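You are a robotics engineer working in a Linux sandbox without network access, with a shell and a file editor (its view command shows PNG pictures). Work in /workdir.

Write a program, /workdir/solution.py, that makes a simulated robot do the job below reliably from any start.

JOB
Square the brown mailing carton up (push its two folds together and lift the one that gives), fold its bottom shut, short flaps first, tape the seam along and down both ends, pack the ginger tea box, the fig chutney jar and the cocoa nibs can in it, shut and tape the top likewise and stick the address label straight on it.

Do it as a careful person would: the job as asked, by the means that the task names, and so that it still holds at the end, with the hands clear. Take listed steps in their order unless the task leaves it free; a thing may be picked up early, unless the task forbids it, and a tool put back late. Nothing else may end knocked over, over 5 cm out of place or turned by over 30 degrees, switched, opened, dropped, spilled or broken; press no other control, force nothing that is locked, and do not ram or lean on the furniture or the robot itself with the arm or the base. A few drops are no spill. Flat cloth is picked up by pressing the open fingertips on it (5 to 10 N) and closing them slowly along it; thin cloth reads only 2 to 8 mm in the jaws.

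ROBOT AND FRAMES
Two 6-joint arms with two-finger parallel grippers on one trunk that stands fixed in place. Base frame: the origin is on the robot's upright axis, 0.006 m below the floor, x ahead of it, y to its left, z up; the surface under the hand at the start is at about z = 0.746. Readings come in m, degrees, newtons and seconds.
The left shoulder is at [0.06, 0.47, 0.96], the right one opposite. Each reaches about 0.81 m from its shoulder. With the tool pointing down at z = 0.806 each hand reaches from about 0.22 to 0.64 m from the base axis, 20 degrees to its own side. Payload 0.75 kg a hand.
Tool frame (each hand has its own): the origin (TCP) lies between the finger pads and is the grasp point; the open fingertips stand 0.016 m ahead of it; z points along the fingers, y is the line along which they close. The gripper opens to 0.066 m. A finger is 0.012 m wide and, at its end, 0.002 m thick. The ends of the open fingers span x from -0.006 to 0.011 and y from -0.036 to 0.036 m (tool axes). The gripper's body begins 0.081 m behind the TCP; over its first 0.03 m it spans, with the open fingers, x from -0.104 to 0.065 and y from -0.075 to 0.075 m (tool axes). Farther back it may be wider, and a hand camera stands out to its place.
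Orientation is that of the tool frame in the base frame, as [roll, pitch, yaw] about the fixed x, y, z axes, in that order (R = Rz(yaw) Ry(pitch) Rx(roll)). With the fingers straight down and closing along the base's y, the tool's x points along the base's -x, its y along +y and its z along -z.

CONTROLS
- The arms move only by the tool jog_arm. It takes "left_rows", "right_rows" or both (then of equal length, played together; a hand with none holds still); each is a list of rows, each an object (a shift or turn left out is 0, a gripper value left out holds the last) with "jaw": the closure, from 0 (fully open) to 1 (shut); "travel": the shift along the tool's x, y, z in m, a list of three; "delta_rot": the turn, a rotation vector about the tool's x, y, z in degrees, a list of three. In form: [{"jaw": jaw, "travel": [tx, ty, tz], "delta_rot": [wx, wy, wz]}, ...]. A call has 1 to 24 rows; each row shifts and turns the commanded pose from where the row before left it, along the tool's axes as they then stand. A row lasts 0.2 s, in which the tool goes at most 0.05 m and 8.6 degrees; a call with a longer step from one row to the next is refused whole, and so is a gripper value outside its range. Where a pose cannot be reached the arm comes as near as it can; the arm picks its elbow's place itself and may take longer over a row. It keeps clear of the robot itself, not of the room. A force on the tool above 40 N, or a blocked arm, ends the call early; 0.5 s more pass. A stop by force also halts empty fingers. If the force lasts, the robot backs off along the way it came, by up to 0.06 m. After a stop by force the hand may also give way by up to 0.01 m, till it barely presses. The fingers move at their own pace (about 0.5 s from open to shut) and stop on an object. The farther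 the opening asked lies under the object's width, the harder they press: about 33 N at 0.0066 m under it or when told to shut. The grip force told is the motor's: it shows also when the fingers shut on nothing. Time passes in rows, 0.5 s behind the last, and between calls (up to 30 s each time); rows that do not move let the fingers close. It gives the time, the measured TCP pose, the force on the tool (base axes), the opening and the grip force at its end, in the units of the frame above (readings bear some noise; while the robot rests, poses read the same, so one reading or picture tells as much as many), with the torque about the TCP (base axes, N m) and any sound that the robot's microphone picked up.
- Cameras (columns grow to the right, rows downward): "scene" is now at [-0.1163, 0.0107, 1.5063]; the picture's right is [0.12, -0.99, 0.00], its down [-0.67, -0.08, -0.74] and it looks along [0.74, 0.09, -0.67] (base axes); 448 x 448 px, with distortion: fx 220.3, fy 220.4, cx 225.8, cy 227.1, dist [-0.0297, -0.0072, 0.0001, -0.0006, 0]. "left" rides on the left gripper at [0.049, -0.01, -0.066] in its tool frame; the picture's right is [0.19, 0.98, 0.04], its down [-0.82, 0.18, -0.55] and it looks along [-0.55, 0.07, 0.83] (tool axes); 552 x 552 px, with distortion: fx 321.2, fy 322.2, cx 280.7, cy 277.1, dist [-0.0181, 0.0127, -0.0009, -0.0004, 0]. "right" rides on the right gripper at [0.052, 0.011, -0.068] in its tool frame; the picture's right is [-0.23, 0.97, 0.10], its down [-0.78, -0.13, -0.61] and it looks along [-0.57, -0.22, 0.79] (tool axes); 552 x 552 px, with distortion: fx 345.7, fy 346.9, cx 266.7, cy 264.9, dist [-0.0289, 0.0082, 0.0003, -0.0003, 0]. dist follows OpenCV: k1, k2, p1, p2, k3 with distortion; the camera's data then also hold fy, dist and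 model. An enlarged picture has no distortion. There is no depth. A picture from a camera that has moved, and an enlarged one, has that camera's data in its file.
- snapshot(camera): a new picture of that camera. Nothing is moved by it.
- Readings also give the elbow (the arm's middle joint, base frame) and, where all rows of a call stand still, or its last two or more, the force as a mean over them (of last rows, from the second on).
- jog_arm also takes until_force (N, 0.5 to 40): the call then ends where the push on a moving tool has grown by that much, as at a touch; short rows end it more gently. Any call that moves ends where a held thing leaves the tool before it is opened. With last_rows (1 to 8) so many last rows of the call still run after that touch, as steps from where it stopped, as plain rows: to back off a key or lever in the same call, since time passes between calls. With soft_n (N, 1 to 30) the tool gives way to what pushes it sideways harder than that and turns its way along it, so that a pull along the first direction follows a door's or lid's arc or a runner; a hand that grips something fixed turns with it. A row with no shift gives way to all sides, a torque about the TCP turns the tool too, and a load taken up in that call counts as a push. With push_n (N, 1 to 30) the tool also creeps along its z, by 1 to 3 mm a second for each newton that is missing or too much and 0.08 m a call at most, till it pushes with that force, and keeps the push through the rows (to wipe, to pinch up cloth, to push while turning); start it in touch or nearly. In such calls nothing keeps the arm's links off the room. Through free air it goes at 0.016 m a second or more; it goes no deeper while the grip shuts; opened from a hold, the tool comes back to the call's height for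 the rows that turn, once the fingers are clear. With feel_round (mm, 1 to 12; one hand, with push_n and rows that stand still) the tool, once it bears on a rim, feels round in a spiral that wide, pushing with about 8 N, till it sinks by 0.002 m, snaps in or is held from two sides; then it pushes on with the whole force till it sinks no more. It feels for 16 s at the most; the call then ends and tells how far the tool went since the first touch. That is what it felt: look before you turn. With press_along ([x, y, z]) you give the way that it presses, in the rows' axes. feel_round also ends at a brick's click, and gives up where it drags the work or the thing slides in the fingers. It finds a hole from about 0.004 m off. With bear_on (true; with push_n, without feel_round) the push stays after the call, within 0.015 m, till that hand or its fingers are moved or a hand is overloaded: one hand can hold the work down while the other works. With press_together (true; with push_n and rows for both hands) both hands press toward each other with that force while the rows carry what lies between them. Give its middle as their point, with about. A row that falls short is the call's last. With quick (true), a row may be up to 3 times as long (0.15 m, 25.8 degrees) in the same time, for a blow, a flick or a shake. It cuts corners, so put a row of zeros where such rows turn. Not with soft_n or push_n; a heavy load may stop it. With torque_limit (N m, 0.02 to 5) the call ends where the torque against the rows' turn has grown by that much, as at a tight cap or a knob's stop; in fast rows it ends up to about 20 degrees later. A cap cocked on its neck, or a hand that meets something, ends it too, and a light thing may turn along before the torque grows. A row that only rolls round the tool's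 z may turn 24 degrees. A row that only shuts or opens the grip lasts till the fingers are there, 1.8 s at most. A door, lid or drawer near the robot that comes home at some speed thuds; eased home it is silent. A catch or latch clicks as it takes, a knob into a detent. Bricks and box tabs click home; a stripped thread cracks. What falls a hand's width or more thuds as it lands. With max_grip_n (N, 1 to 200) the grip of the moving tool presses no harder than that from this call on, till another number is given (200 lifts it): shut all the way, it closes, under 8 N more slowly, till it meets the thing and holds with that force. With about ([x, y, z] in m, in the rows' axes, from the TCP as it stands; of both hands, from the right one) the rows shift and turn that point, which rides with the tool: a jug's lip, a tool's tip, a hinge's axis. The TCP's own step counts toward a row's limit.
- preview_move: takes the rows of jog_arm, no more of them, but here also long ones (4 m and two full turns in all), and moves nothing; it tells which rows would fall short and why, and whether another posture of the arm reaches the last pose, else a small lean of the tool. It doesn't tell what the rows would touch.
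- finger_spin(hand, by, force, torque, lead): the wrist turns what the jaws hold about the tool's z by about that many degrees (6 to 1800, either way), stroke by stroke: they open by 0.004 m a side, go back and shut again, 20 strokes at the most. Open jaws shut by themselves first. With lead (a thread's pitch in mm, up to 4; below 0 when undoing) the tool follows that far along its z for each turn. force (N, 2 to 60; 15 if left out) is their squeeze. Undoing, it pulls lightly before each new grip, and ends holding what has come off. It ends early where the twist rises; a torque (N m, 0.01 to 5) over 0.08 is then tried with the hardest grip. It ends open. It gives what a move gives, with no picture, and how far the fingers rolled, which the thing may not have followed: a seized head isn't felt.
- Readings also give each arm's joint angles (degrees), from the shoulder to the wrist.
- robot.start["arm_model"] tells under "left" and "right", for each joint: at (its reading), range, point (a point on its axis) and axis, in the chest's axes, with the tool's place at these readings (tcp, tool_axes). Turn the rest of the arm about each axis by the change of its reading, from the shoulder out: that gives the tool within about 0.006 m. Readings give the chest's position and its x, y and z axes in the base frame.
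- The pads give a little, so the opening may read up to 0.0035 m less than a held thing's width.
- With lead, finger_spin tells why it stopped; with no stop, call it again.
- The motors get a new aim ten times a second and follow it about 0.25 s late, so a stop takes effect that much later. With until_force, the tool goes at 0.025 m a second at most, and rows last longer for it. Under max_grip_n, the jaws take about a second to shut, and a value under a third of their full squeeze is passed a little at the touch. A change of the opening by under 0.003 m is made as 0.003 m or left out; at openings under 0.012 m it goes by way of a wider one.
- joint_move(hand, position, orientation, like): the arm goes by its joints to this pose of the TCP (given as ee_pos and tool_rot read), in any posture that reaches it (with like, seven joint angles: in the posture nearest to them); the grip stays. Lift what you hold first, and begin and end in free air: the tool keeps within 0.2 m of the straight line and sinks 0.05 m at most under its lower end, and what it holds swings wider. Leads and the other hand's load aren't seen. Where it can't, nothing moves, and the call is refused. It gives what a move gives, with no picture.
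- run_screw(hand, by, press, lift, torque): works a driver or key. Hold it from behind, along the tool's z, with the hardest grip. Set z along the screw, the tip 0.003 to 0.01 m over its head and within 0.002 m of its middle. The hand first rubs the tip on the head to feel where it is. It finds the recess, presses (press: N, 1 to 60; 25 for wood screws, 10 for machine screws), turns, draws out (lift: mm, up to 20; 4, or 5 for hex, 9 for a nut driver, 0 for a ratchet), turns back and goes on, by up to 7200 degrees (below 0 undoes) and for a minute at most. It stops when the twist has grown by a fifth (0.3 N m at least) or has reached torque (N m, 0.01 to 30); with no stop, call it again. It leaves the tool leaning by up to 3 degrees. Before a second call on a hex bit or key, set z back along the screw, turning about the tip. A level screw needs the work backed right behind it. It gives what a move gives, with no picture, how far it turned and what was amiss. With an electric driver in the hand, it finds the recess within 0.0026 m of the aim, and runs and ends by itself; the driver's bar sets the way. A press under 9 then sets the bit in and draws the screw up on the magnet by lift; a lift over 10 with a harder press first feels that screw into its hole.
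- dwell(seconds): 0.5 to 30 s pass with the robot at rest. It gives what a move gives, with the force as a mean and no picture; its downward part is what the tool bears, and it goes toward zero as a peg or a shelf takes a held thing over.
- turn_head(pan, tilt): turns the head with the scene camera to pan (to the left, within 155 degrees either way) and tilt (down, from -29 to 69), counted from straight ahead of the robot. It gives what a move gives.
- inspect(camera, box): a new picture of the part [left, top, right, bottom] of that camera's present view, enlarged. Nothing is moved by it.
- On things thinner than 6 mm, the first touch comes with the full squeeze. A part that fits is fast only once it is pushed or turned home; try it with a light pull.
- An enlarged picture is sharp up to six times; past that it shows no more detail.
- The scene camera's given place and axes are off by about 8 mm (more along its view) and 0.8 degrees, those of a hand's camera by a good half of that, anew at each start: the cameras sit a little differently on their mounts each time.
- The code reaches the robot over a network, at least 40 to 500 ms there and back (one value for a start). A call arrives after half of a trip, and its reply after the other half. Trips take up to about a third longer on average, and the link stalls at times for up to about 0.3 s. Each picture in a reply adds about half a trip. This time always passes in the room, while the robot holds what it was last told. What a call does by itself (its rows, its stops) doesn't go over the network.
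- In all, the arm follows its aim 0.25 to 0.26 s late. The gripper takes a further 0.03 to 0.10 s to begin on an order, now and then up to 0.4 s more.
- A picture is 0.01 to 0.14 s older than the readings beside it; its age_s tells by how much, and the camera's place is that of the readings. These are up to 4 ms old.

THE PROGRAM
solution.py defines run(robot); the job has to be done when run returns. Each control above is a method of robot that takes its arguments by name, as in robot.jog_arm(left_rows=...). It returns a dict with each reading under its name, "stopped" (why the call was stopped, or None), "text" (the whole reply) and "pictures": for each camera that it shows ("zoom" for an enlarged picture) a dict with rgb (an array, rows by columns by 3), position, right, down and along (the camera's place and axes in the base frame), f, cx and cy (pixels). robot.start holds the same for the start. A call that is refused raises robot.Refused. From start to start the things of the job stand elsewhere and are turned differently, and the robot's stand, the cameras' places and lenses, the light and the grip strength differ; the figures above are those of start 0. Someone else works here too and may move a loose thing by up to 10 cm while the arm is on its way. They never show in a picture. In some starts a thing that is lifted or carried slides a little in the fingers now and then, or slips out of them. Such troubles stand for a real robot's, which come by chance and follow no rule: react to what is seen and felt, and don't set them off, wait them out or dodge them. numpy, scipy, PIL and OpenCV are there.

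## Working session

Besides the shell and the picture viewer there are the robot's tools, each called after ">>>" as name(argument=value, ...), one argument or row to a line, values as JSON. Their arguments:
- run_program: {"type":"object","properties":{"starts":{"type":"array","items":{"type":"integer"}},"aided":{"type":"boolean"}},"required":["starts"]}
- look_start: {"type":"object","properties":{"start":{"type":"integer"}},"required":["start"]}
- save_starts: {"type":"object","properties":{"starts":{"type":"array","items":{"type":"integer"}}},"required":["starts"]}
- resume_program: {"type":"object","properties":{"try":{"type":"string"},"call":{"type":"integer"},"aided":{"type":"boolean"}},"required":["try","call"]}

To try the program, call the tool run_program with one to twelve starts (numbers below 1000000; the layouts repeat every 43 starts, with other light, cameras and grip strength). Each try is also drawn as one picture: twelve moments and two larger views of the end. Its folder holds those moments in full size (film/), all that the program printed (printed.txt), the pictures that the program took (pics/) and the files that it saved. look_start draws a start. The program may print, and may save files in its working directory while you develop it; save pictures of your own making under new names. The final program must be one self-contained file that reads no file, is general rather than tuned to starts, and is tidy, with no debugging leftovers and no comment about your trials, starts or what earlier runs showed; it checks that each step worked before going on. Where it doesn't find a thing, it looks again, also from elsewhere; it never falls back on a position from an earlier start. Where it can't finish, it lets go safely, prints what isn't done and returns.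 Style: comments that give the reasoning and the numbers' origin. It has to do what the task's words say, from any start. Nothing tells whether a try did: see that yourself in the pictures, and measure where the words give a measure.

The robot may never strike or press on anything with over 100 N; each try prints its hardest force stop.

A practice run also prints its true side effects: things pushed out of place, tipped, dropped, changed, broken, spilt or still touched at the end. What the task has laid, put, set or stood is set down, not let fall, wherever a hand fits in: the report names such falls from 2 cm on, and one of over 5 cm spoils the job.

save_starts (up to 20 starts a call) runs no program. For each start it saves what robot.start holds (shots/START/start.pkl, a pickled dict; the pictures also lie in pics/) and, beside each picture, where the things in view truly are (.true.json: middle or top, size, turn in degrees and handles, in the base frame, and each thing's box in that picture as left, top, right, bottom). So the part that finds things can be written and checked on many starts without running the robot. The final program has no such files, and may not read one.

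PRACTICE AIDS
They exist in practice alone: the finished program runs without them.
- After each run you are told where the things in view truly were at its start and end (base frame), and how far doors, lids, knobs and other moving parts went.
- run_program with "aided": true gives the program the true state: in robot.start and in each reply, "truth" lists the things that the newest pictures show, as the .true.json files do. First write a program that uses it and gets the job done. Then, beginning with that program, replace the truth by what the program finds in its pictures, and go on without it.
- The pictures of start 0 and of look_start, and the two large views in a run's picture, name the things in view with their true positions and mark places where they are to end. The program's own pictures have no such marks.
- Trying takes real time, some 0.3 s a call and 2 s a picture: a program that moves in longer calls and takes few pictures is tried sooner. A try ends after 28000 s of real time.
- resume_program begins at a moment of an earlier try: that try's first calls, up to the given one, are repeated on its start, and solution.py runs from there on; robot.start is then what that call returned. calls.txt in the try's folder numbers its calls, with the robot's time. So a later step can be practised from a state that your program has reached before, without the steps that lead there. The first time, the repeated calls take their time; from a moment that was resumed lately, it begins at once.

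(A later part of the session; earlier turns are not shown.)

```bash
cd /workdir && cat src/2_arms.py
```

```text
# -------------------------------------------------------------------------------------- arms

# The chain of the arm model: the upper arm is cranked, and the three wrist axes meet in a point.
UPPER_ARM, CRANK, FOREARM, HAND = .3058, 11.24, .3, .1998
JOINT_LOW = vec(-175, -104, 2, -175, -105, -175)
JOINT_HIGH = vec(175, 70, 160, 175, 126, 175)
# How the soft joints lag behind their motors' aim: stiffness (N m / rad), the angle that
# friction holds back, and per m of lever of the arm's own weight, the droop and further friction.
STIFFNESS = vec(150, 265, 227, 78, 37, 10)
FRICTION = vec(.19, .25, .46, .24, .26, .2)
DROOP, DRAG = vec(0, 2, 1.25, 5, 3, 0), vec(0, 1.4, 0, 0, 0, 0)

# The fingers end in an edge along the tool's x: its middle, and its corners on the hand's slim
# and bulky sides.
TIP, HEEL, TOE = vec(.003, 0, .016), vec(.009, 0, .016), vec(-.003, 0, .016)
WIDE, AMPLE = .066, .02
NOTHING = np.zeros((0, 4))
# The hand as balls (x, y, z, radius): the rail, the camera, the housing on the bulky side with
# its bracket, the motor. Then one finger, with y counted outwards from its pad.
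HAND_BALLS = np.array([(.002, y, -.086, .027) for y in (-.055, -.028, 0, .028, .055)] + [
    (.052, 0, -.08, .022), (-.09, 0, -.118, .035), (-.045, 0, -.12, .025),
    (0, 0, -.125, .036), (0, 0, -.165, .04), (0, 0, -.2, .045)])
FINGER_BALLS = np.array([(.003, .002, .011, .005), (.003, .005, -.004, .01),
                         (.003, .009, -.025, .016), (.002, .01, -.052, .026)])
# The robot's own plate, and the foot of each arm on it.
BODY = [block(Pose(), (-.2, -.61, .75), (.182, .61, .835))] + [
    block(Pose((.06, y, .8)), (-half, -half, 0), (half, half, height))
    for y in (.47, -.47) for half, height in ((.075, .12), (.055, .19))]


class Arm:
    """One arm: its kinematics, its bulk and what its motors were last told."""

    def __init__(self, side):
        self.side = side
        sign = 1 if side == 'left' else -1
        self.mirror = vec(-sign, 1, 1, -sign, 1, -sign)
        self.told = Pose((.06, .47 * sign, .96))
        self.shoulder = self.told       # how the arm truly stands, from the calibration
        self.offset = np.zeros(6)       # true angles less the readings, likewise
        self.seat = Pose()              # how its camera sits, likewise
        self.read = np.zeros(6)         # the last readings
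        self.motors = np.zeros(6)       # the angles that the motors aim at
        self.q = np.zeros(6)            # the true angles that this is meant to give
        self.slide = np.zeros(6)        # which way each joint last moved, -1 to 1
        self.push = ZERO
        self.width = WIDE               # the jaws' opening as read
        self.hold()

    def hold(self, balls=NOTHING, weight=0, middle=ZERO, point=TIP):
        """Notes what the hand carries (tool frame) and the point with which it then pushes."""
        self.load, self.weight, self.middle, self.point = balls, weight, middle, point

    def links(self, q):
        """Elbow, wrist, the tool's axes and the six joint axes, for one posture or many."""
        waist = self.shoulder.R @ turn('z', q[..., 0])
        elbow = self.shoulder.p + waist @ turn('y', q[..., 1] + CRANK) @ Z * UPPER_ARM
        fore = waist @ turn('y', q[..., 1] + q[..., 2]) @ turn('z', q[..., 3])
        R = fore @ turn('y', q[..., 4]) @ turn('z', q[..., 5])
        axes = np.stack([waist @ Z, waist @ Y, waist @ Y, fore @ Z, fore @ Y, R @ Z], -2)
        return elbow, elbow + fore @ Z * FOREARM, R, axes

    def pose_at(self, q):
        _, wrist, R, _ = self.links(q)
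        return Pose(wrist + R @ Z * HAND, R)

    @property
    def aim(self):
        """Where the hand is meant to be."""
        return self.pose_at(self.q).shifted(ZERO, self.push)

    @property
    def pose(self):
        """Where the hand is."""
        return self.pose_at(self.read + self.offset)

    def as_told(self, q):
        """The pose that the robot itself takes these angles to give."""
        return self.told @ self.shoulder.inverse() @ self.pose_at(q)

    def camera(self, told, read):
        """Where the hand's camera truly was, from its told place at these readings."""
        return self.pose_at(read + self.offset) @ self.as_told(read).inverse() @ told @ self.seat

    def travel_left(self, q):
        motors = q - self.offset
        return np.minimum(motors - JOINT_LOW, JOINT_HIGH - motors).min(-1)

    def solve(self, poses, bend):
        """The postures along a way, elbow up and with the wrist bent to the side `bend` (1 or -1).
        With them, how far the way keeps from a stretched arm, a joint's end and a straight wrist
        (where two joints whirl), on the scale of a clearance: 2 mm for a degree."""
        R = self.shoulder.R.T @ np.array([pose.R for pose in poses])
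        x, y, z = (self.shoulder.inverse() @ np.array([pose.p for pose in poses]) - R[..., 2] * HAND).T
        span = np.sqrt(x * x + y * y + z * z)
        slope, waist = atan2(np.hypot(x, y), z), atan2(y, x)
        upper, lower = (np.degrees(np.arccos(np.clip((a * a + span * span - b * b) / (2 * a * span), -1, 1)))
                        for a, b in ((UPPER_ARM, FOREARM), (FOREARM, UPPER_ARM)))
        W = turn('y', -slope - lower) @ turn('z', -waist) @ R
        q = np.column_stack([waist, slope - upper - CRANK, upper + lower + CRANK,
                             atan2(bend * W[:, 1, 2], bend * W[:, 0, 2]),
                             bend * atan2(np.hypot(W[:, 0, 2], W[:, 1, 2]), W[:, 2, 2]),
                             atan2(bend * W[:, 2, 1], -bend * W[:, 2, 0])])
        leap = np.abs(np.diff(q, axis=0)).max(initial=0)
        angle = min(self.travel_left(q).min() - 2, np.abs(q[:, 4]).min() - 4, 130 - leap)
        return q, min(.002 * angle, .595 - span.max())

    def balls(self, q, width=None, load=None):
        """Middles and radii of the balls round the load, fingers, hand, forearm and upper arm."""
        elbow, wrist, R, _ = self.links(np.atleast_2d(q))
        finger = FINGER_BALLS + vec(0, (self.width if width is None else width) / 2, 0, 0)
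        hand = np.vstack([self.load if load is None else load,
                          finger, finger * vec(1, -1, 1, 1), HAND_BALLS])
        along = np.linspace(.2, 1, 5)[:, None]
        middles = [wrist[:, None] + (hand[:, :3] + Z * HAND) @ R.transpose(0, 2, 1),
                   wrist[:, None] + (elbow - wrist)[:, None] * along,
                   elbow[:, None] + (self.shoulder.p - elbow)[:, None] * along[:3]]
        return np.concatenate(middles, 1), np.r_[hand[:, 3], np.full(8, .045)]

    def clearance(self, q, blocks, other=None, **bulk):
        """For each posture, the gap to the blocks, to the other arm and to its own links."""
        middles, radii = self.balls(q, **bulk)
        # The last eleven balls are the wrist and the links: four adjoin the hand, and one the foot.
        gap = (distance_to(blocks, middles) - radii)[:, :-1].min(1)
        pairs = [(middles[:, :-11], radii[:-11], middles[:, -7:], radii[-7:] - .01)]
        if other:
            pairs.append((middles, radii, *other.balls(other.q)))
        for a, ra, b, rb in pairs:
            apart = np.sqrt(((a[:, :, None] - b[:, None]) ** 2).sum(-1)) - ra[:, None] - rb
            gap = np.minimum(gap, apart.min((1, 2)))
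        return gap

    def choose(self, ways, blocks, other=None, enough=AMPLE, **bulk):
        """Of several ways (lists of poses) the first with enough to spare in reach and room, or else
        the one with the most: its margin, the way and its postures."""
        best = None
        for way in ways:
            options = [self.solve(way, bend) for bend in (1, -1)]
            for path, margin in sorted(options, key=lambda option: np.abs(option[0][0] - self.q).max()):
                if best is None or margin > best.margin:
                    margin = min(margin, self.clearance(path, blocks, other, **bulk).min(), AMPLE)
                    if best is None or margin > best.margin:
                        best = SimpleNamespace(margin=margin, way=way, path=path)
            if best.margin >= enough:
                break
        return best

    def lag(self, q, push):
        """By how much the joints rest short of their motors' aim."""
        elbow, wrist, R, axes = self.links(q)
        origins = np.array([self.shoulder.p, self.shoulder.p, elbow, wrist, wrist, wrist])
        torque = sum((np.cross(axes, wrist + R @ (Z * HAND + point) - origins) @ force)
                     for point, force in ((self.point, push), (self.middle, Z * self.weight)))
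        lever = (np.outer([1.6, 1.6, 0, 0, 0, 0], elbow - self.shoulder.p)
                 + np.outer([1.2, 1.2, 1.2, 0, 0, 0], wrist - elbow) + R @ Z * .05)
        lever = np.cross(axes, lever) @ Z
        return np.degrees(torque / STIFFNESS) + DROOP * lever + (FRICTION + DRAG * abs(lever)) * self.slide

    def lead(self, q, push):
        """Notes the next posture and gives the motors' aim that makes up for the joints' lag."""
        # Friction takes its full value within a tenth of a degree.
        self.slide = np.clip(self.slide + 10 * (q - self.q), -1, 1)
        self.q, self.push = q, push
        return q - self.offset + self.lag(q, push)

    def row(self, motors):
        """The jog_arm row that takes the commanded pose on to these angles."""
        step = self.pose_at(self.motors).inverse() @ self.pose_at(motors)
        self.motors = motors
        return {'travel': step.p.tolist(), 'delta_rot': twist_of(step.R).tolist()}

    def rows_between(self, a, b):
        """How many rows a step takes, a little under jog_arm's 0.05 m and 8.6 degrees each."""
        step = self.pose_at(a).inverse() @ self.pose_at(b)
        return max(norm(step.p) / .045, norm(twist_of(step.R)) / 7.8, np.abs(b - a).max() / 9)

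    def restart(self):
        """After a stop, the robot commands the pose that it has measured."""
        self.motors, self.q = self.read, self.read + self.offset
        self.slide, self.push = np.zeros(6), ZERO


class Rig:
    """Moves the two arms."""

    def __init__(self, robot):
        self.robot = robot
        self.arms = self.left, self.right = Arm('left'), Arm('right')
        self.sounds = ''
        self.dice = np.random.default_rng(0)
        self.note(robot.start)
        for arm in self.arms:
            arm.restart()

    def other(self, arm):
        return self.right if arm is self.left else self.left

    def note(self, reply):
        for arm in self.arms:
            if arm.side + '_joint angles' in reply:
                arm.read = np.delete(reply[arm.side + '_joint angles'], 2) * arm.mirror
                arm.width = reply[arm.side + '_grip_width']
        self.sounds += ''.join(line for line in reply['text'].splitlines() if 'heard' in line)
        return reply

    def call(self, control, **arguments):
        try:
            return self.note(getattr(self.robot, control)(**arguments))
        except self.robot.Refused as refusal:
            raise Trouble(f'{control} was refused: {refusal}') from None

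    def anchor(self, arm):
        """Rows are relative; a joint_move on the spot makes the commanded pose a known one."""
        arm.restart()
        arm.motors = arm.lead(arm.q, ZERO)
        pose = arm.as_told(arm.motors)
        self.call('joint_move', hand=arm.side, position=pose.p.tolist(),
                  orientation=Rotation.from_matrix(pose.R).as_euler('xyz', degrees=True).tolist(),
                  like=np.insert(arm.motors * arm.mirror, 2, 0).tolist())

    def play(self, paths, width=None, **options):
        """Plays {arm: [(posture, push), ...]} together, an entry a row where the limits allow."""
        rows = {arm: [] for arm in paths}
        for entries in zip(*paths.values()):
            legs = [(arm, arm.motors, arm.lead(*entry)) for arm, entry in zip(paths, entries)]
            parts = 1 + int(max(arm.rows_between(a, b) for arm, a, b in legs))
            for arm, a, b in legs:
                rows[arm] += [arm.row(a + (b - a) * (k + 1) / parts) for k in range(parts)]
        if width is not None:
            for arm in paths:
                rows[arm][0]['jaw'] = float(np.clip(1 - width / WIDE, 0, 1))
        for first in range(0, max(map(len, rows.values())), 24):
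            reply = self.call('jog_arm', **options,
                              **{arm.side + '_rows': rows[arm][first:first + 24] for arm in paths})
            if reply['stopped']:
                for arm in paths:
                    arm.restart()
                raise Trouble(f'a move was stopped: {reply["stopped"]}')
            if 'out of reach' in reply['text']:
                break
        if 'out of reach' in reply['text'] or any(np.abs(arm.read - arm.motors).max() > 25 for arm in paths):
            for arm in paths:
                self.anchor(arm)
            raise Astray('an arm could not follow its way')

    def trace(self, ways, step=.02, width=None):
        """Takes {arm: [pose, ...]} along straight lines, in step; `step` is the way per row."""
        lines = {arm: [arm.aim] for arm in ways}
        for poses in zip(*ways.values()):
            legs = [(lines[arm][-1], pose) for arm, pose in zip(ways, poses)]
            # A turn counts like the way of a point 0.15 m out; a push grows by 3 N a row at most.
            count = 1 + int(max(max(norm(b.p - a.p) / step, norm(b.push - a.push) / 3,
                                    norm(twist_of(a.R.T @ b.R)) / min(6, 380 * step))
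                                for a, b in legs))
            for arm, (a, b) in zip(ways, legs):
                lines[arm] += a.toward(b, np.arange(1, count + 1) / count)
        paths = {}
        for arm, line in lines.items():
            path, margin = arm.solve(line, np.sign(arm.q[4]))
            if margin < -.006:
                raise Trouble(f'the {arm.side} arm cannot reach along its way')
            paths[arm] = [(q, pose.push) for q, pose in zip(path, line)][1:]
        self.play(paths, width)

    def go(self, arm, *poses, **how):
        self.trace({arm: poses}, **how)

    def both(self, pairs, **how):
        self.trace(dict(zip(self.arms, zip(*pairs))), **how)

    def jaws(self, arm, width, force=200):
        self.play({arm: [(arm.q, arm.push)]}, width, max_grip_n=force)

    def route(self, arm, goal, blocks):
        """A clear path by the joints: straight, or else by way of one raised posture near each end."""
        def line(a, b):
            return np.linspace(a, b, 2 + int(np.abs((b - a) * vec(2, 2, 2, 1, 1, 1)).max() / 5))

        def gaps(path):
            return arm.clearance(path, blocks, self.other(arm))

        # Keep 2.5 cm off everything; near an end that is closer, no closer than that end.
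        ends = np.array([arm.q, goal])
        end_gaps = gaps(ends) - .003

        def clear(a, b):
            path = line(a, b)
            from_ends = np.abs(path[:, None] - ends).max(-1)
            return (gaps(path) > np.minimum(.025, (end_gaps + .0007 * from_ends).min(1))).all()

        if clear(*ends):
            return list(ends)
        exits = [[end] for end in ends]
        for spread in (6, 12, 20, 30, 45):
            for end, found in zip(ends, exits):
                for _ in range(10):
                    via = end + spread * (self.dice.normal(size=6) * vec(1, .5, .7, 1, 1, 1)
                                          - vec(0, 1, 0, 0, 0, 0))
                    if arm.travel_left(via) > 5 and via[2] > 25 and via[1] > -50 and clear(end, via):
                        found.append(via)
            ways = sorted(([arm.q, a, b, goal] for a, b in itertools.product(*exits)),
                          key=lambda way: norm(np.diff(way, axis=0), axis=1).sum())
            for way in ways[:20] + ways[20::1 + len(ways) // 40]:
                if clear(way[1], way[2]):
                    return way
        raise Trouble(f'the {arm.side} arm finds no clear way')

    def travel(self, arm, goal, blocks, width=None, tries=3):
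        """Takes the arm to a posture through free air, easing in and out; slower with a load."""
        corners = self.route(arm, goal, blocks)
        fine = np.vstack([np.linspace(a, b, 8) for a, b in zip(corners, corners[1:])])
        length = np.cumsum([0] + [arm.rows_between(a, b) for a, b in zip(fine, fine[1:])])
        time = np.linspace(0, 1, 3 + int(length[-1] * (2.2 if len(arm.load) else 1.4)))[1:]
        done = (time - np.sin(2 * np.pi * time) / 20) * length[-1]
        path = np.column_stack([ramp(done, length, joint) for joint in fine.T])
        try:
            self.play({arm: [(q, ZERO) for q in path]}, width)
        except Astray:
            # Where the wrist passes through straight, the robot may lose track; go on from there.
            if tries == 1:
                raise
            self.travel(arm, goal, blocks, width, tries - 1)
```

```bash
cd /workdir && cat src/6_scene.py src/8_plan.py
```

```text
# ---------------------------------------------------------------------------- finding things

# Postures in which each hand's camera looks at the middle of the table from 0.2 to 0.3 m, with
# all joints as different as can be, so that their errors can be told apart.
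LOOKOUTS = {
    'left': [(-57, 7, 101, 32, 52, 117), (-70, 1, 145, 93, 48, -5), (-61, 8, 112, -37, 36, -45),
             (-35, -20, 144, -68, 30, -71), (-56, 6, 123, -148, -24, -148),
             (2, 6, 137, 120, -72, -153), (-34, 7, 104, 143, -52, 63)],
    'right': [(-22, 7, 134, 59, 81, 11), (-1, 2, 116, 11, 58, -134), (-31, -12, 143, -122, -35, -96),
              (40, 8, 98, -154, -64, -80), (55, -3, 145, -117, 34, -4),
              (40, -20, 143, -18, 53, 81), (49, 7, 107, 148, -80, 137)]}
# High up and to the side, where an arm hides nothing from the scene camera.
PARKS = {'left': (.3, .47, 1.06), 'right': (.25, -.65, 1.08)}
# An outline that is really there lies on edges for at least this share of its length.
SURE = .66


class Scene:
    """What is where on the table, as the cameras show it."""

    def __init__(self, rig):
        self.rig = rig
        self.table, self.seat, self.top = .742, Pose(), None     # until they are calibrated
        self.whole = None
        self.carton = self.gun = self.feeder = self.leaflet = None
        self.goods = []
        # Until the things are found, keep above anything as tall as the goods, and out of the
        # far middle of the table, where a leaflet stands up.
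        self.unknown = [block(Pose(), (.1, -1.2, .5), (1.3, .8, .83)),
                        block(Pose(), (.55, -.7, .7), (1, .12, 1.02))]

    def blocks(self, *but):
        things = [self.carton, self.gun, self.feeder, self.leaflet, *self.goods]
        return self.unknown or [part for thing in things if thing not in but for part in thing.blocks()]

    def travel(self, arm, posture, width=None, but=()):
        top = block(Pose(), (0, -1.5, 0), (1.5, 1.5, self.table))
        self.rig.travel(arm, posture, [top, *BODY, *self.blocks(*but)], width)

    def park(self, arm):
        self.travel(arm, arm.solve([Pose(PARKS[arm.side], tool(0, 0))], 1)[0][0])

    def zoom(self, points):
        """The part of the scene camera's view that holds the points, enlarged six times at most."""
        pixels = self.whole.project(np.reshape(points, (-1, 3)))
        size = len(self.whole.rgb)
        half = np.clip(np.ptp(pixels, axis=0).max() / 2 + 7, size / 12, size / 2)
        middle = np.clip((pixels.min(0) + pixels.max(0)) / 2, half, size - half)
        box = np.rint([*middle - half, *middle + half]).astype(int).tolist()
        view = View(self.rig.call('inspect', camera='scene', box=box)['pictures']['zoom'])
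        view.camera = view.camera @ self.seat
        for arm in self.rig.arms:
            middles, radii = arm.balls(arm.read + arm.offset, load=NOTHING)
            view.hide(BODY, middles[0], radii)
        return view

    def hand_view(self, arm):
        view = View(self.rig.call('inspect', camera=arm.side, box=[16, 16, 536, 536])['pictures']['zoom'])
        view.camera = arm.camera(view.camera, arm.read)
        middles, radii = arm.balls(arm.read + arm.offset, load=NOTHING)
        view.hide((), middles[0], radii)
        return view

    def thirds(self):
        """The table within the arms' reach, in three overlapping parts: frame and picture of each."""
        frames = [Pose((.44, y, self.table)) for y in (.12, -.22, -.58)]
        return [(frame, self.zoom(frame @ lattice((-.24, .26), (-.23, .23), (0,)))) for frame in frames]

    def tour(self):
        """A shot from each lookout."""
        shots = []
        for arm in self.rig.arms:
            for posture in LOOKOUTS[arm.side]:
                self.travel(arm, vec(*posture))
                shots.append((self.hand_view(arm), arm, arm.read))
            self.park(arm)
        return shots

    def outline(self, thing, frame, reach, turned):
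        yaw = {'yaw': turned} if thing.turned else {}
        return Outline(thing.model, frame, x=reach, y=reach, **yaw, **thing.sizes)

    def look(self, thing, frame, reach=.02, turned=8, arm=None):
        """How a thing is seen near `frame`, by the scene camera or by that of an arm."""
        outline = self.outline(thing, frame, reach, turned)
        return outline.fit([self.hand_view(arm) if arm else self.zoom(outline.extent)])

    def peek(self, thing, frame):
        """The same, seen from 0.33 m by the camera of a free hand that reaches there."""
        ways = [[Pose(frame.p, tool(yaw, tilt)) @ Pose((.13, 0, -.21))] for tilt in (0, 20) for yaw in range(0, 360, 45)]
        for arm in self.rig.arms:
            choice = arm.choose(ways, BODY + self.blocks(), self.rig.other(arm), width=WIDE)
            if choice.margin > .005 and not len(arm.load):
                self.travel(arm, choice.path[0], WIDE)
                seen = self.look(thing, frame, arm=arm)
                self.park(arm)
                return seen
        return self.look(thing, frame)

    def guesses(self, thing, parts):
        """The likeliest place in each part of the table, the best first."""
        guesses = [self.outline(thing, Pose((*frame.p[:2], thing.pose.p[2]), thing.pose.R), .26,
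                                thing.turned).fit([view]) for frame, view in parts]
        return sorted(guesses, key=lambda guess: -guess.quality)

    def search(self, thing, parts):
        """Looks closely at these places, also from elsewhere, till the thing is there."""
        for look, guess in itertools.product([self.look, self.peek], self.guesses(thing, parts)):
            seen = look(thing, guess.pose)
            if seen.quality > SURE:
                thing.seen = seen
                return True
        return False

    def spot(self, thing, arm=None):
        """Looks for a thing where it should be, and failing that, round about."""
        seen = self.look(thing, thing.pose, arm=arm)
        if seen.quality < SURE:
            seen = self.look(thing, self.look(thing, thing.pose, .13, 40).pose)
        if seen.quality >= SURE:
            thing.seen = seen
        return seen.quality >= SURE

    def find(self, thing, arm=None):
        """The same, and then once more with the arms out of the way, all over the table."""
        if not self.spot(thing, arm):
            for each in self.rig.arms:
                self.park(each)
            if not self.spot(thing) and not self.search(thing, self.thirds()):
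                raise Trouble(f'the {thing.name} is not to be seen as it should be')

    def on_table(self, points):
        """How far the outermost point lies within the part of the table that is known."""
        return min(cv2.pointPolygonTest(self.top, point[:2].tolist(), True) for point in points)

    def survey(self):
        """Calibrates cameras and arms, and finds the things."""
        for arm in self.rig.arms:
            self.rig.anchor(arm)
            self.park(arm)
        self.rig.call('turn_head', pan=-15, tilt=52)
        self.whole = View(self.rig.call('snapshot', camera='scene')['pictures']['scene'])
        parts = self.thirds()
        self.carton = Thing('carton', flat_carton, flat_room, standing(Z * self.table, -90), 50)
        self.carton.seen = max((self.look(self.carton, guess.pose) for guess in self.guesses(self.carton, parts)),
                               key=lambda seen: seen.quality)
        x, y, _ = (self.carton.pose.inverse() @ np.dstack([GROUND, 0 * GROUND[..., 0]])).transpose(2, 0, 1)
        relief = ramp(x, (-END, WIDTH - END, WIDTH + END), (.0075, .0128, .0128), 0, 0) * (abs(y) < TUBE)
        shots = [(view, None, None) for _, view in parts] + self.tour()
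        self.table, self.seat, self.top = calibrate(shots, self.rig.arms, self.table, relief, self.rig.dice)

        facing = standing(Z * self.table, -90)
        self.carton.seen.pose = facing
        self.gun = Thing('tape gun', tape_gun, gun_room, facing.shifted(Z * GUN_HALF), 180)
        self.feeder = Thing('label feeder', feeder, feeder_room, facing, 80)
        self.leaflet = Thing('leaflet', leaflet, leaflet_room, Pose(facing.p), 30)
        self.goods = [
            Thing('ginger tea box', tea_box, goods_room, facing, 90,
                  length=(.075, .098), width=(.038, .052), height=(.052, .07)),
            Thing('cocoa nibs can', can, goods_room, facing, None, width=(.046, .062), height=(.062, .084)),
            Thing('fig chutney jar', jar, goods_room, facing, None, width=(.05, .054), height=(.064, .068))]
        parts = self.thirds()
        for thing in (self.carton, self.gun, self.feeder, self.leaflet, *self.goods):
            if not self.search(thing, parts) and not self.search(thing, self.thirds()):
                raise Trouble(f'the {thing.name} is nowhere to be seen')
        self.unknown = []
        self.widen_table()

    def widen_table(self):
        """The calibration has seen the table's front part; adds the rest, up to its side edges."""
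        outline = Outline(table_sides, self.leaflet.pose, y=.15, yaw=14)
        seen = outline.fit([self.zoom(outline.extent)])
        if seen.quality > SURE:
            front = ((self.top[:, 0] - seen.pose.p[:2]) @ seen.pose.R[:2, 0]).min()
            corners = seen.pose @ lattice((front + .05, .1), (.02 - TABLE_HALF, TABLE_HALF - .02), (0,))
            self.top = cv2.convexHull(np.float32(np.vstack([self.top[:, 0], corners[:, :2]])))
# -------------------------------------------------------------------- choosing where to work

def points_in(blocks):
    return np.vstack([pose @ lattice(*[np.linspace(-h, h, 2 + int(h / .017)) for h in half])
                      for pose, half in blocks])


def gap_to(blocks, balls):
    return (distance_to(blocks, balls[:, :3]) - balls[:, 3]).min(initial=1)


def in_way(thing, balls):
    return gap_to(thing.blocks(), balls) < .008


def apart(a, b):
    """How far two places are from each other; a turn counts like the way of the carton's end."""
    return norm(a.p - b.p) + END * np.radians(abs(wrapped(a.yaw - b.yaw)))


def best_spot(scene, spots, cost, foot, shapes, needs, enough):
    """The spot for the carton with the most room and reach to spare, less its cost.

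    Given in the spot's frame, the points `foot` have to be on the table and the blocks `shapes`
    have to be free; each of `needs` is an arm, the ways of which it has to manage one, its jaws'
    width and its load. Loose things in the way only count against a spot, as they can be moved.
    Gives the pose, its margin, and the balls that carton and arms take up near the table.
    """
    loose = {scene.gun: .014, **{good: .0015 for good in scene.goods}}
    fixed, body = scene.blocks(scene.carton, *loose), points_in(shapes)
    best = SimpleNamespace(score=-1, margin=-1)
    for spot in sorted(spots, key=cost):
        least, points = max(best.score + cost(spot), -.002), spot @ body
        if least >= enough:
            break
        margin = min(enough, scene.on_table(spot @ foot) + .01, distance_to(fixed, points).min() + .01,
                     distance_to(BODY, points[body[:, 2] > .02]).min(initial=1))
        balls = [np.column_stack([points, np.zeros(len(points))])]
        for arm, ways, width, load in needs:
            if margin > least:
                choice = arm.choose(spot @ ways, BODY + fixed, enough=enough, width=width, load=load)
                margin = min(margin, choice.margin)
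                middles, radii = arm.balls(choice.path, width, load)
                balls += [np.column_stack([posture, radii]) for posture in middles]
        if margin > least:
            balls = np.vstack(balls)
            balls = balls[balls[:, 2] - balls[:, 3] < scene.table + .11]
            score = margin - cost(spot) - sum(bother for thing, bother in loose.items() if in_way(thing, balls))
            if score > best.score:
                best = SimpleNamespace(pose=spot, score=score, margin=margin, balls=balls)
    if best.margin < -.002:
        raise Trouble('there is no spot with room enough to work on the carton')
    return best


def rolling_needs(arms, start, roll, end):
    return [*zip(arms, rolling(start @ roll[0], end @ roll[1], roll[2]), (WIDE, 0), (NOTHING, NOTHING))]


def working_spot(scene):
    """Where the standing carton is folded, taped, turned over, packed and labelled. The tape gun
    leaves the least choice: it needs the seam some 0.17 m to the left of the right shoulder."""
    left, right = arms = scene.rig.arms
    grasp, needs = SAGGED, []
    for rim in (BOTTOM_UP, UPRIGHT):
        needs += [(right, [sum(taping(rim, grasp).values(), [])], .022, carried(GUN_BALLS, grasp)),
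                  (left, cornering(rim), 0, NOTHING), (left, straddling(rim), WIDE, NOTHING)]
        needs += [(arm, ways, WIDE, NOTHING) for arm, ways in zip(arms * 2, folding(rim))]
    needs += rolling_needs(arms, Pose(), LAY_DOWN, ON_ITS_SIDE) + rolling_needs(arms, ON_ITS_SIDE, SET_UPRIGHT, Pose())
    needs += [(right, [packing(good.name, packing_grasps(good)[0])], WIDE, NOTHING) for good in scene.goods]
    needs += [(left, [labelling(PINCHES[0])], 0, NOTHING)]
    spots = [standing((x, y, scene.table), yaw) for x, y, yaw in
             lattice(np.arange(.32, .47, .015), np.arange(-.32, -.1, .015), range(-96, -60, 4))]
    # The gun may be laid aside for a time, but in the end it needs its own place again.
    right_end = lattice((END,), (-SIDE, 0, SIDE), (.03,))
    spots = [spot for spot in spots if distance_to(scene.gun.blocks(), spot @ right_end).min() > .03]
    return best_spot(scene, spots, lambda spot: 0, lattice((-END, END), (-SIDE, SIDE), (0,)),
                     [block(Pose(), (-END, -SIDE - .02, 0), (END, TUBE - .015, .18))], needs, AMPLE)


def dragging(x, angles=((90, 0), (180, 0), (0, 0))):
    """Ways to press on the flat carton, which is 0.008 m thick at its left fold and 0.012 m
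    from its first crease on."""
    hands = [touching((x, 0, ramp(x, (-.08, .04), (.008, .012))), tool(*hand), HEEL, -6 * Z) for hand in angles]
    return [[above(pose, .09), pose] for pose in hands]


def flat_spot(scene, turns, shapes, needs):
    """The best spot among those to which the flat carton can slide straight, with one of `turns`."""
    here, flat = scene.carton.pose, flat_room(None)
    fixed, body = scene.feeder.blocks() + scene.leaflet.blocks(), points_in(flat)

    def swept(spot):
        return np.vstack([pose @ body for pose in here.toward(spot, (0, .33, .66, 1))])

    def cost(spot):
        return 0 if spot is here else .005 + .03 * apart(spot, here)

    least = min(.006, distance_to(fixed, here @ body).min() - .001)
    spots = [standing(here.p + (x, y, 0), here.yaw + yaw)
             for x, y, yaw in lattice(np.arange(-.12, .1, .015), np.arange(-.09, .22, .015), turns)]
    spots = [here] + [spot for spot in spots if distance_to(fixed, swept(spot)).min() > least]
    best = best_spot(scene, spots, cost, lattice((-END, END + .05), (-WALL / 2, WALL / 2), (0,)), flat + shapes, needs, .013)
    best.balls = np.vstack([best.balls, np.pad(swept(best.pose), ((0, 0), (0, 1)))])
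    return best


def opening_spot(scene):
    """Where the flat carton can be squared up, and then be taken between the hands."""
    arms = scene.rig.arms
    needs = [(arm, [way], WIDE, NOTHING) for arm, way in zip(arms, opening())]
    needs += [(arm, [way[:4] for way in ways], *bulk)
              for arm, ways, *bulk in rolling_needs(arms, Pose(X * .015), STAND_UP, Pose())]
    return flat_spot(scene, np.arange(-104, -75, 7) - scene.carton.pose.yaw,
                     [block(Pose(), (-END - .06, -TUBE, .05), (END + WIDTH, TUBE, WIDTH))], needs)


def places_for(scene, good, keep_clear, carton):
    """Free places for an article, outside the balls `keep_clear`. Those come first from which the
    right hand can pack it while the carton takes up the blocks `carton`."""
    right, others = scene.rig.right, scene.blocks(good)
    radius = norm(good.blocks()[0][1][:2]) if good.turned else good.seen.width / 2
    ranked = []
    for point in lattice(np.arange(.24, .66, .02), np.arange(-.6, .4, .02), (scene.table,)):
        column = point + np.outer((0, .03, .06), Z)
        place = standing(point, atan2(*(point - right.shoulder.p)[1::-1]))
        if (scene.on_table([point]) > .03 and distance_to(BODY + others, column).min() > radius + .02
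                and gap_to(good.blocks(place), keep_clear) > .02):
            far = norm(point - right.shoulder.p)
            margin = -1 if far > .72 else right.choose(place @ descents(packing_grasps(good)), width=WIDE, load=NOTHING,
                                                       blocks=BODY + carton + scene.blocks(good, scene.carton)).margin
            ranked.append((.001 * far - np.clip(margin, .003, .015), place))
    ranked.sort(key=lambda entry: entry[0])
    return [place @ standing(ZERO, yaw) for _, place in ranked for yaw in range(0, 360, 180 if good.turned else 60)]


def place_for_gun(scene, keep_clear):
    """The nearest free place for the tape gun, outside the balls `keep_clear`."""
    gun, others = scene.gun, BODY + scene.blocks(scene.gun)
    body, foot = points_in(gun_room(None)), np.array([ROLL, ROLLER, HANDLE])
    places = [standing(gun.pose.p + (x, y, 0), gun.pose.yaw + yaw)
              for x, y, yaw in lattice(np.arange(-.2, .21, .025), np.arange(-.25, .11, .025), range(-180, 180, 20))]
    for place in sorted(places, key=lambda place: apart(place, gun.pose)):
        if (scene.on_table(place @ foot) > .005 and distance_to(others, place @ body).min() > .02
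                and gap_to(gun.blocks(place), keep_clear) > .018
                and scene.rig.right.choose(place @ gun_ways(), others, width=WIDE).margin > .008):
            return place
    raise Trouble('there is no free place for the tape gun')
```

```bash
cd /workdir && cat tools/mk.sh tools/dryall.sh tools/x.sh && ls tools dev && cat dev/go.py && cat tools/dry_patch.py 2>/dev/null; cat tools/ed.py; python -c "import pyflakes" 
```

```text
#!/bin/bash
# mk.sh [dev script] [checkpoint]: builds solution.py; without arguments the final program
cd /workdir; python3 - "$@" <<'P'
import sys,glob,base64,zlib
s='\n\n'.join(open(f).read().strip('\n')+'\n' for f in sorted(glob.glob('src/*.py')))
if len(sys.argv)>1:
    s+=open('dev/dev.py').read()
    if len(sys.argv)>2: s+="\nSTATE=%r\n"%base64.b64encode(zlib.compress(open(sys.argv[2],'rb').read())).decode()
    s+=open(sys.argv[1]).read()
open('solution.py','w').write(s)
P
python3 -m py_compile solution.py
#!/bin/bash
cd /workdir; tools/mk.sh dev/go.py; export OMP_NUM_THREADS=1; rm -f /tmp/dry/*/log.txt; echo ${@:-16 2 43 44 89 90 91 92 93 51 9 96 97 55} | tr ' ' '\n' | xargs -P2 -I{} sh -c 'tools/dry.py {} > /tmp/dry_{}.txt 2>&1; cat /tmp/dry_{}.txt' | grep -v "^The end\|^Stopped" | cut -c1-200
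#!/bin/bash
# x.sh checkpoint [LAST] < extra code: dev build with extra code, and a dry run
cd /workdir; (cat dev/go.py; echo "LAST = ${2:-99}"; cat) > /tmp/x.py; tools/mk.sh /tmp/x.py $1; OMP_NUM_THREADS=1 tools/dry.py 16 | tail -${3:-3}
dev:
collect.py
dev.py
go.py
sv.py

tools:
dry.py
dryall.sh
ed.py
lab.py
last.sh
lg.py
mk.sh
mont.py
plans.py
x.sh

FITS = []; OUT = []; _print = print; _run = run
def print(*a, **k):
    f = io.StringIO(); _print(*a, **k, file=f); open('log.txt', 'a').write(f.getvalue())
    if VERBOSE or str(a[0]).startswith(('Try', 'Stop', 'The', 'Trace', 'TROUBLE')): _print(*a, **k)
def fp(p): return '(%.3f %.3f %.0f)' % (*p.p[:2], p.yaw)
def carton_truth(robot):
    T = robot.T; c = T['carton']; o = 'true tilt %s yaw %s ' % (c['tilt'], c['yaw'])
    if 'back wall' in T: o += 'mid %s ' % np.round((vec(*c['centre']) + T['back wall']['centre']) / 2, 3)
    return o + ' '.join('%s=%.0f' % (''.join(w[0] for w in k.split()), t['now']) for k, t in sorted(T.items()) if 'now' in t and t['n'] >= robot.n - 1)
def instrument(robot):
    look, fit, enter = Scene.look, Outline.fit, Job.enter
    def f(s, views):
        r = fit(s, views)
        if s.half[0] < .2 and not _G.get('DRY'):
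            for i, v in enumerate(views):
                cv2.imwrite('fit%03d_%s.jpg' % (robot.n, s.model.__name__), drawn(s, v)[..., ::-1]); v.__dict__.pop('edges', 0); v.__dict__.pop('tints', 0)
            if r.quality < .76: FITS.append((robot.n, s.model, s.frame, {k: (m - h, m + h) for k, m, h in zip(s.names, s.middle, s.half)}, views, dict(robot.T)))
        return r
    def l(s, thing, frame, *a, **k):
        r = look(s, thing, frame, *a, **k)
        o = '  %d look %s%s q%.2f %s moved %s %s' % (robot.n, thing.model.__name__, '(hand)' * bool(k.get('arm')), r.quality, fp(r.pose), mm(r.pose.p - frame.p)[:2], ' '.join('%s=%.3g' % (n, getattr(r, n)) for n in thing.sizes if np.ptp(thing.sizes[n])))
        try:
            if thing.name == 'carton': o += '\n        ' + carton_truth(robot)
            elif thing.name == 'label': t = robot.T['address label']; o += ' true %s %s %s' % (t['centre'], t['yaw'], t['foot_top_z'])
            else: p, y, z = truth_of(robot.T, thing.name); o += ' err %s %.0f %s' % (mm(r.pose.p - p)[:2], wrapped(r.pose.yaw - y, 180) * bool(thing.turned), z or '')
        except KeyError: pass
        print(o); return r
    def e(s, arm, ways, width=None, touched=(), enough=AMPLE):
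        c = arm.choose(ways, BODY + s.scene.blocks(*touched), enough=enough, width=width)
        if c.margin < .012 or VERBOSE: print('  %d enter %s %.3f #%d %s %s' % (robot.n, arm.side, c.margin, ways.index(c.way), np.round(c.path[0]), [f.name for f in traceback.extract_stack()][-3:-1]))
        return enter(s, arm, ways, width, touched, enough)
    Scene.look, Outline.fit, Job.enter = l, f, e
    gauge, roll_tape, spot = Job.gauge_gun, Job.roll_tape, best_spot
    def g(s):
        gauge(s); d = SAGGED @ s.grasp.inverse(); print('  %d gauge: roller moved %s lean %.0f | true %s' % (robot.n, mm(d @ ROLLER - ROLLER), atan2(s.grasp.R[0, 2], -s.grasp.R[2, 2]), gun_truth(s)))
    def rt(s, run, deeper, inward, *a, **k):
        try: d = None; d = roll_tape(s, run, deeper, inward, *a, **k); return d
        finally:
            o = ''
            if inward[0] or d is None: s.scene.zoom(s.right.pose.p + .17 * lattice(*[(-1, 1)] * 3) - .1 * Z); o = gun_truth(s)
            print('  %d rolled %s deeper %s' % (robot.n, mm(s.scene.carton.pose.inverse() @ (s.right.pose @ s.right.point)), None if d is None else mm(d @ inward)), o)
    def b(scene, *a):
        t = time.process_time(); r = spot(scene, *a); print('  spot %s %.3f %s %.0fs' % (fp(r.pose), r.margin, [g.name[:3] for g in scene.goods + [scene.gun] if in_way(g, r.balls)], time.process_time() - t)); return r
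    Job.gauge_gun, Job.roll_tape, _G['best_spot'] = g, rt, b
    grip = Job.grip
    def gr(s, arm, thing, *a):
        print('  %d grip %s off %s' % (robot.n, arm.side, mm(arm.pose.p - arm.aim.p)), end=' ')
        try: grip(s, arm, thing, *a)
        finally: print('width %.1f' % (1000 * arm.width))
    Job.grip = gr
    if _G.get('DRY'): dry_patch(robot)
def dry_patch(robot):
    Scene.spot = lambda s, thing, arm=None: True
    Outline.fit = lambda s, v: SimpleNamespace(pose=s.frame, quality=float(s.frame.p[1] < -.08), **{k: v for k, v in s.values(0 * s.half).items() if k not in ('x', 'y', 'yaw')})
    Job.grip = lambda s, arm, thing, w, f: s.rig.jaws(arm, w, f)
    jaws = Rig.jaws; Rig.jaws = lambda s, arm, w, *a: jaws(s, arm, max(w, arm.width) if len(arm.load) else w, *a); _G['TRIES'] = 1
def run(robot):
    global traceback; import traceback, zlib
    robot = Spy(robot); first = 0
    if 'STATE' in _G: job, robot.n, robot.T, first = loads(zlib.decompress(base64.b64decode(STATE)), robot)
    else: job = Job(robot)
    if _G.get('DRY'):
        if not first:
            job.scene = loads(open('/tmp/scene%s.pkl' % robot._r.st, 'rb').read(), robot); job.rig = job.scene.rig; job.left, job.right = job.rig.arms; first = 1; job.scene.widen_table()
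        for a in job.rig.arms: robot._r.q[a.side] = a.motors; robot._r.cmd[a.side] = a.as_told(a.motors); robot._r.w[a.side] = a.width
    instrument(robot)
    if 'before' in _G: before(job, robot)
    def traced(step):
        try: step()
        except Trouble as e: print('TROUBLE n=%d %s: %s' % (robot.n, ' '.join(f.name for f in traceback.extract_tb(e.__traceback__)[1:] if len(f.name) > 2), e)); raise
    try:
        for k, (name, step) in list(enumerate(job.stages()))[first:LAST + 1]:
            print('== %d %s n=%d t=%.0f' % (k, name, robot.n, robot.t)); job.persist(lambda: traced(step), TRIES)
            open('ck%02d_%d.pkl' % (k + 1, robot.n), 'wb').write(dumps((job, robot.n, robot.T, k + 1)))
        if 'extra' in _G: extra(job, robot)
        print('The end')
    except Trouble as e: print('Stopped in', k, name)
    except Exception: print(traceback.format_exc())
    open('fits.pkl', 'wb').write(dumps(FITS)); pickle.dump(LOG, open('log.pkl', 'wb'))
LAST = 99; TRIES = 3; VERBOSE = 'STATE' in _G
"""sub(old, new): replace once in whichever src/dev file holds it"""
import glob
def sub(old,new):
    hits=[f for f in glob.glob('/workdir/src/*.py')+['/workdir/dev/go.py','/workdir/dev/dev.py'] if old in open(f).read()]
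    assert len(hits)==1 and open(hits[0]).read().count(old)==1,(hits,old)
    s=open(hits[0]).read(); open(hits[0],'w').write(s.replace(old,new))
def cut(start,end,new):
    """replace from `start` up to (not including) `end`"""
    hits=[f for f in glob.glob('/workdir/src/*.py')+['/workdir/dev/go.py'] if start in open(f).read()]
    assert len(hits)==1 and open(hits[0]).read().count(start)==1,(hits,start)
    s=open(hits[0]).read(); a=s.index(start); b=s.index(end,a+len(start)) if end else len(s); open(hits[0],'w').write(s[:a]+new+s[b:])Traceback (most recent call last):
  File "<string>", line 1, in <module>
    import pyflakes
ModuleNotFoundError: No module named 'pyflakes'
```

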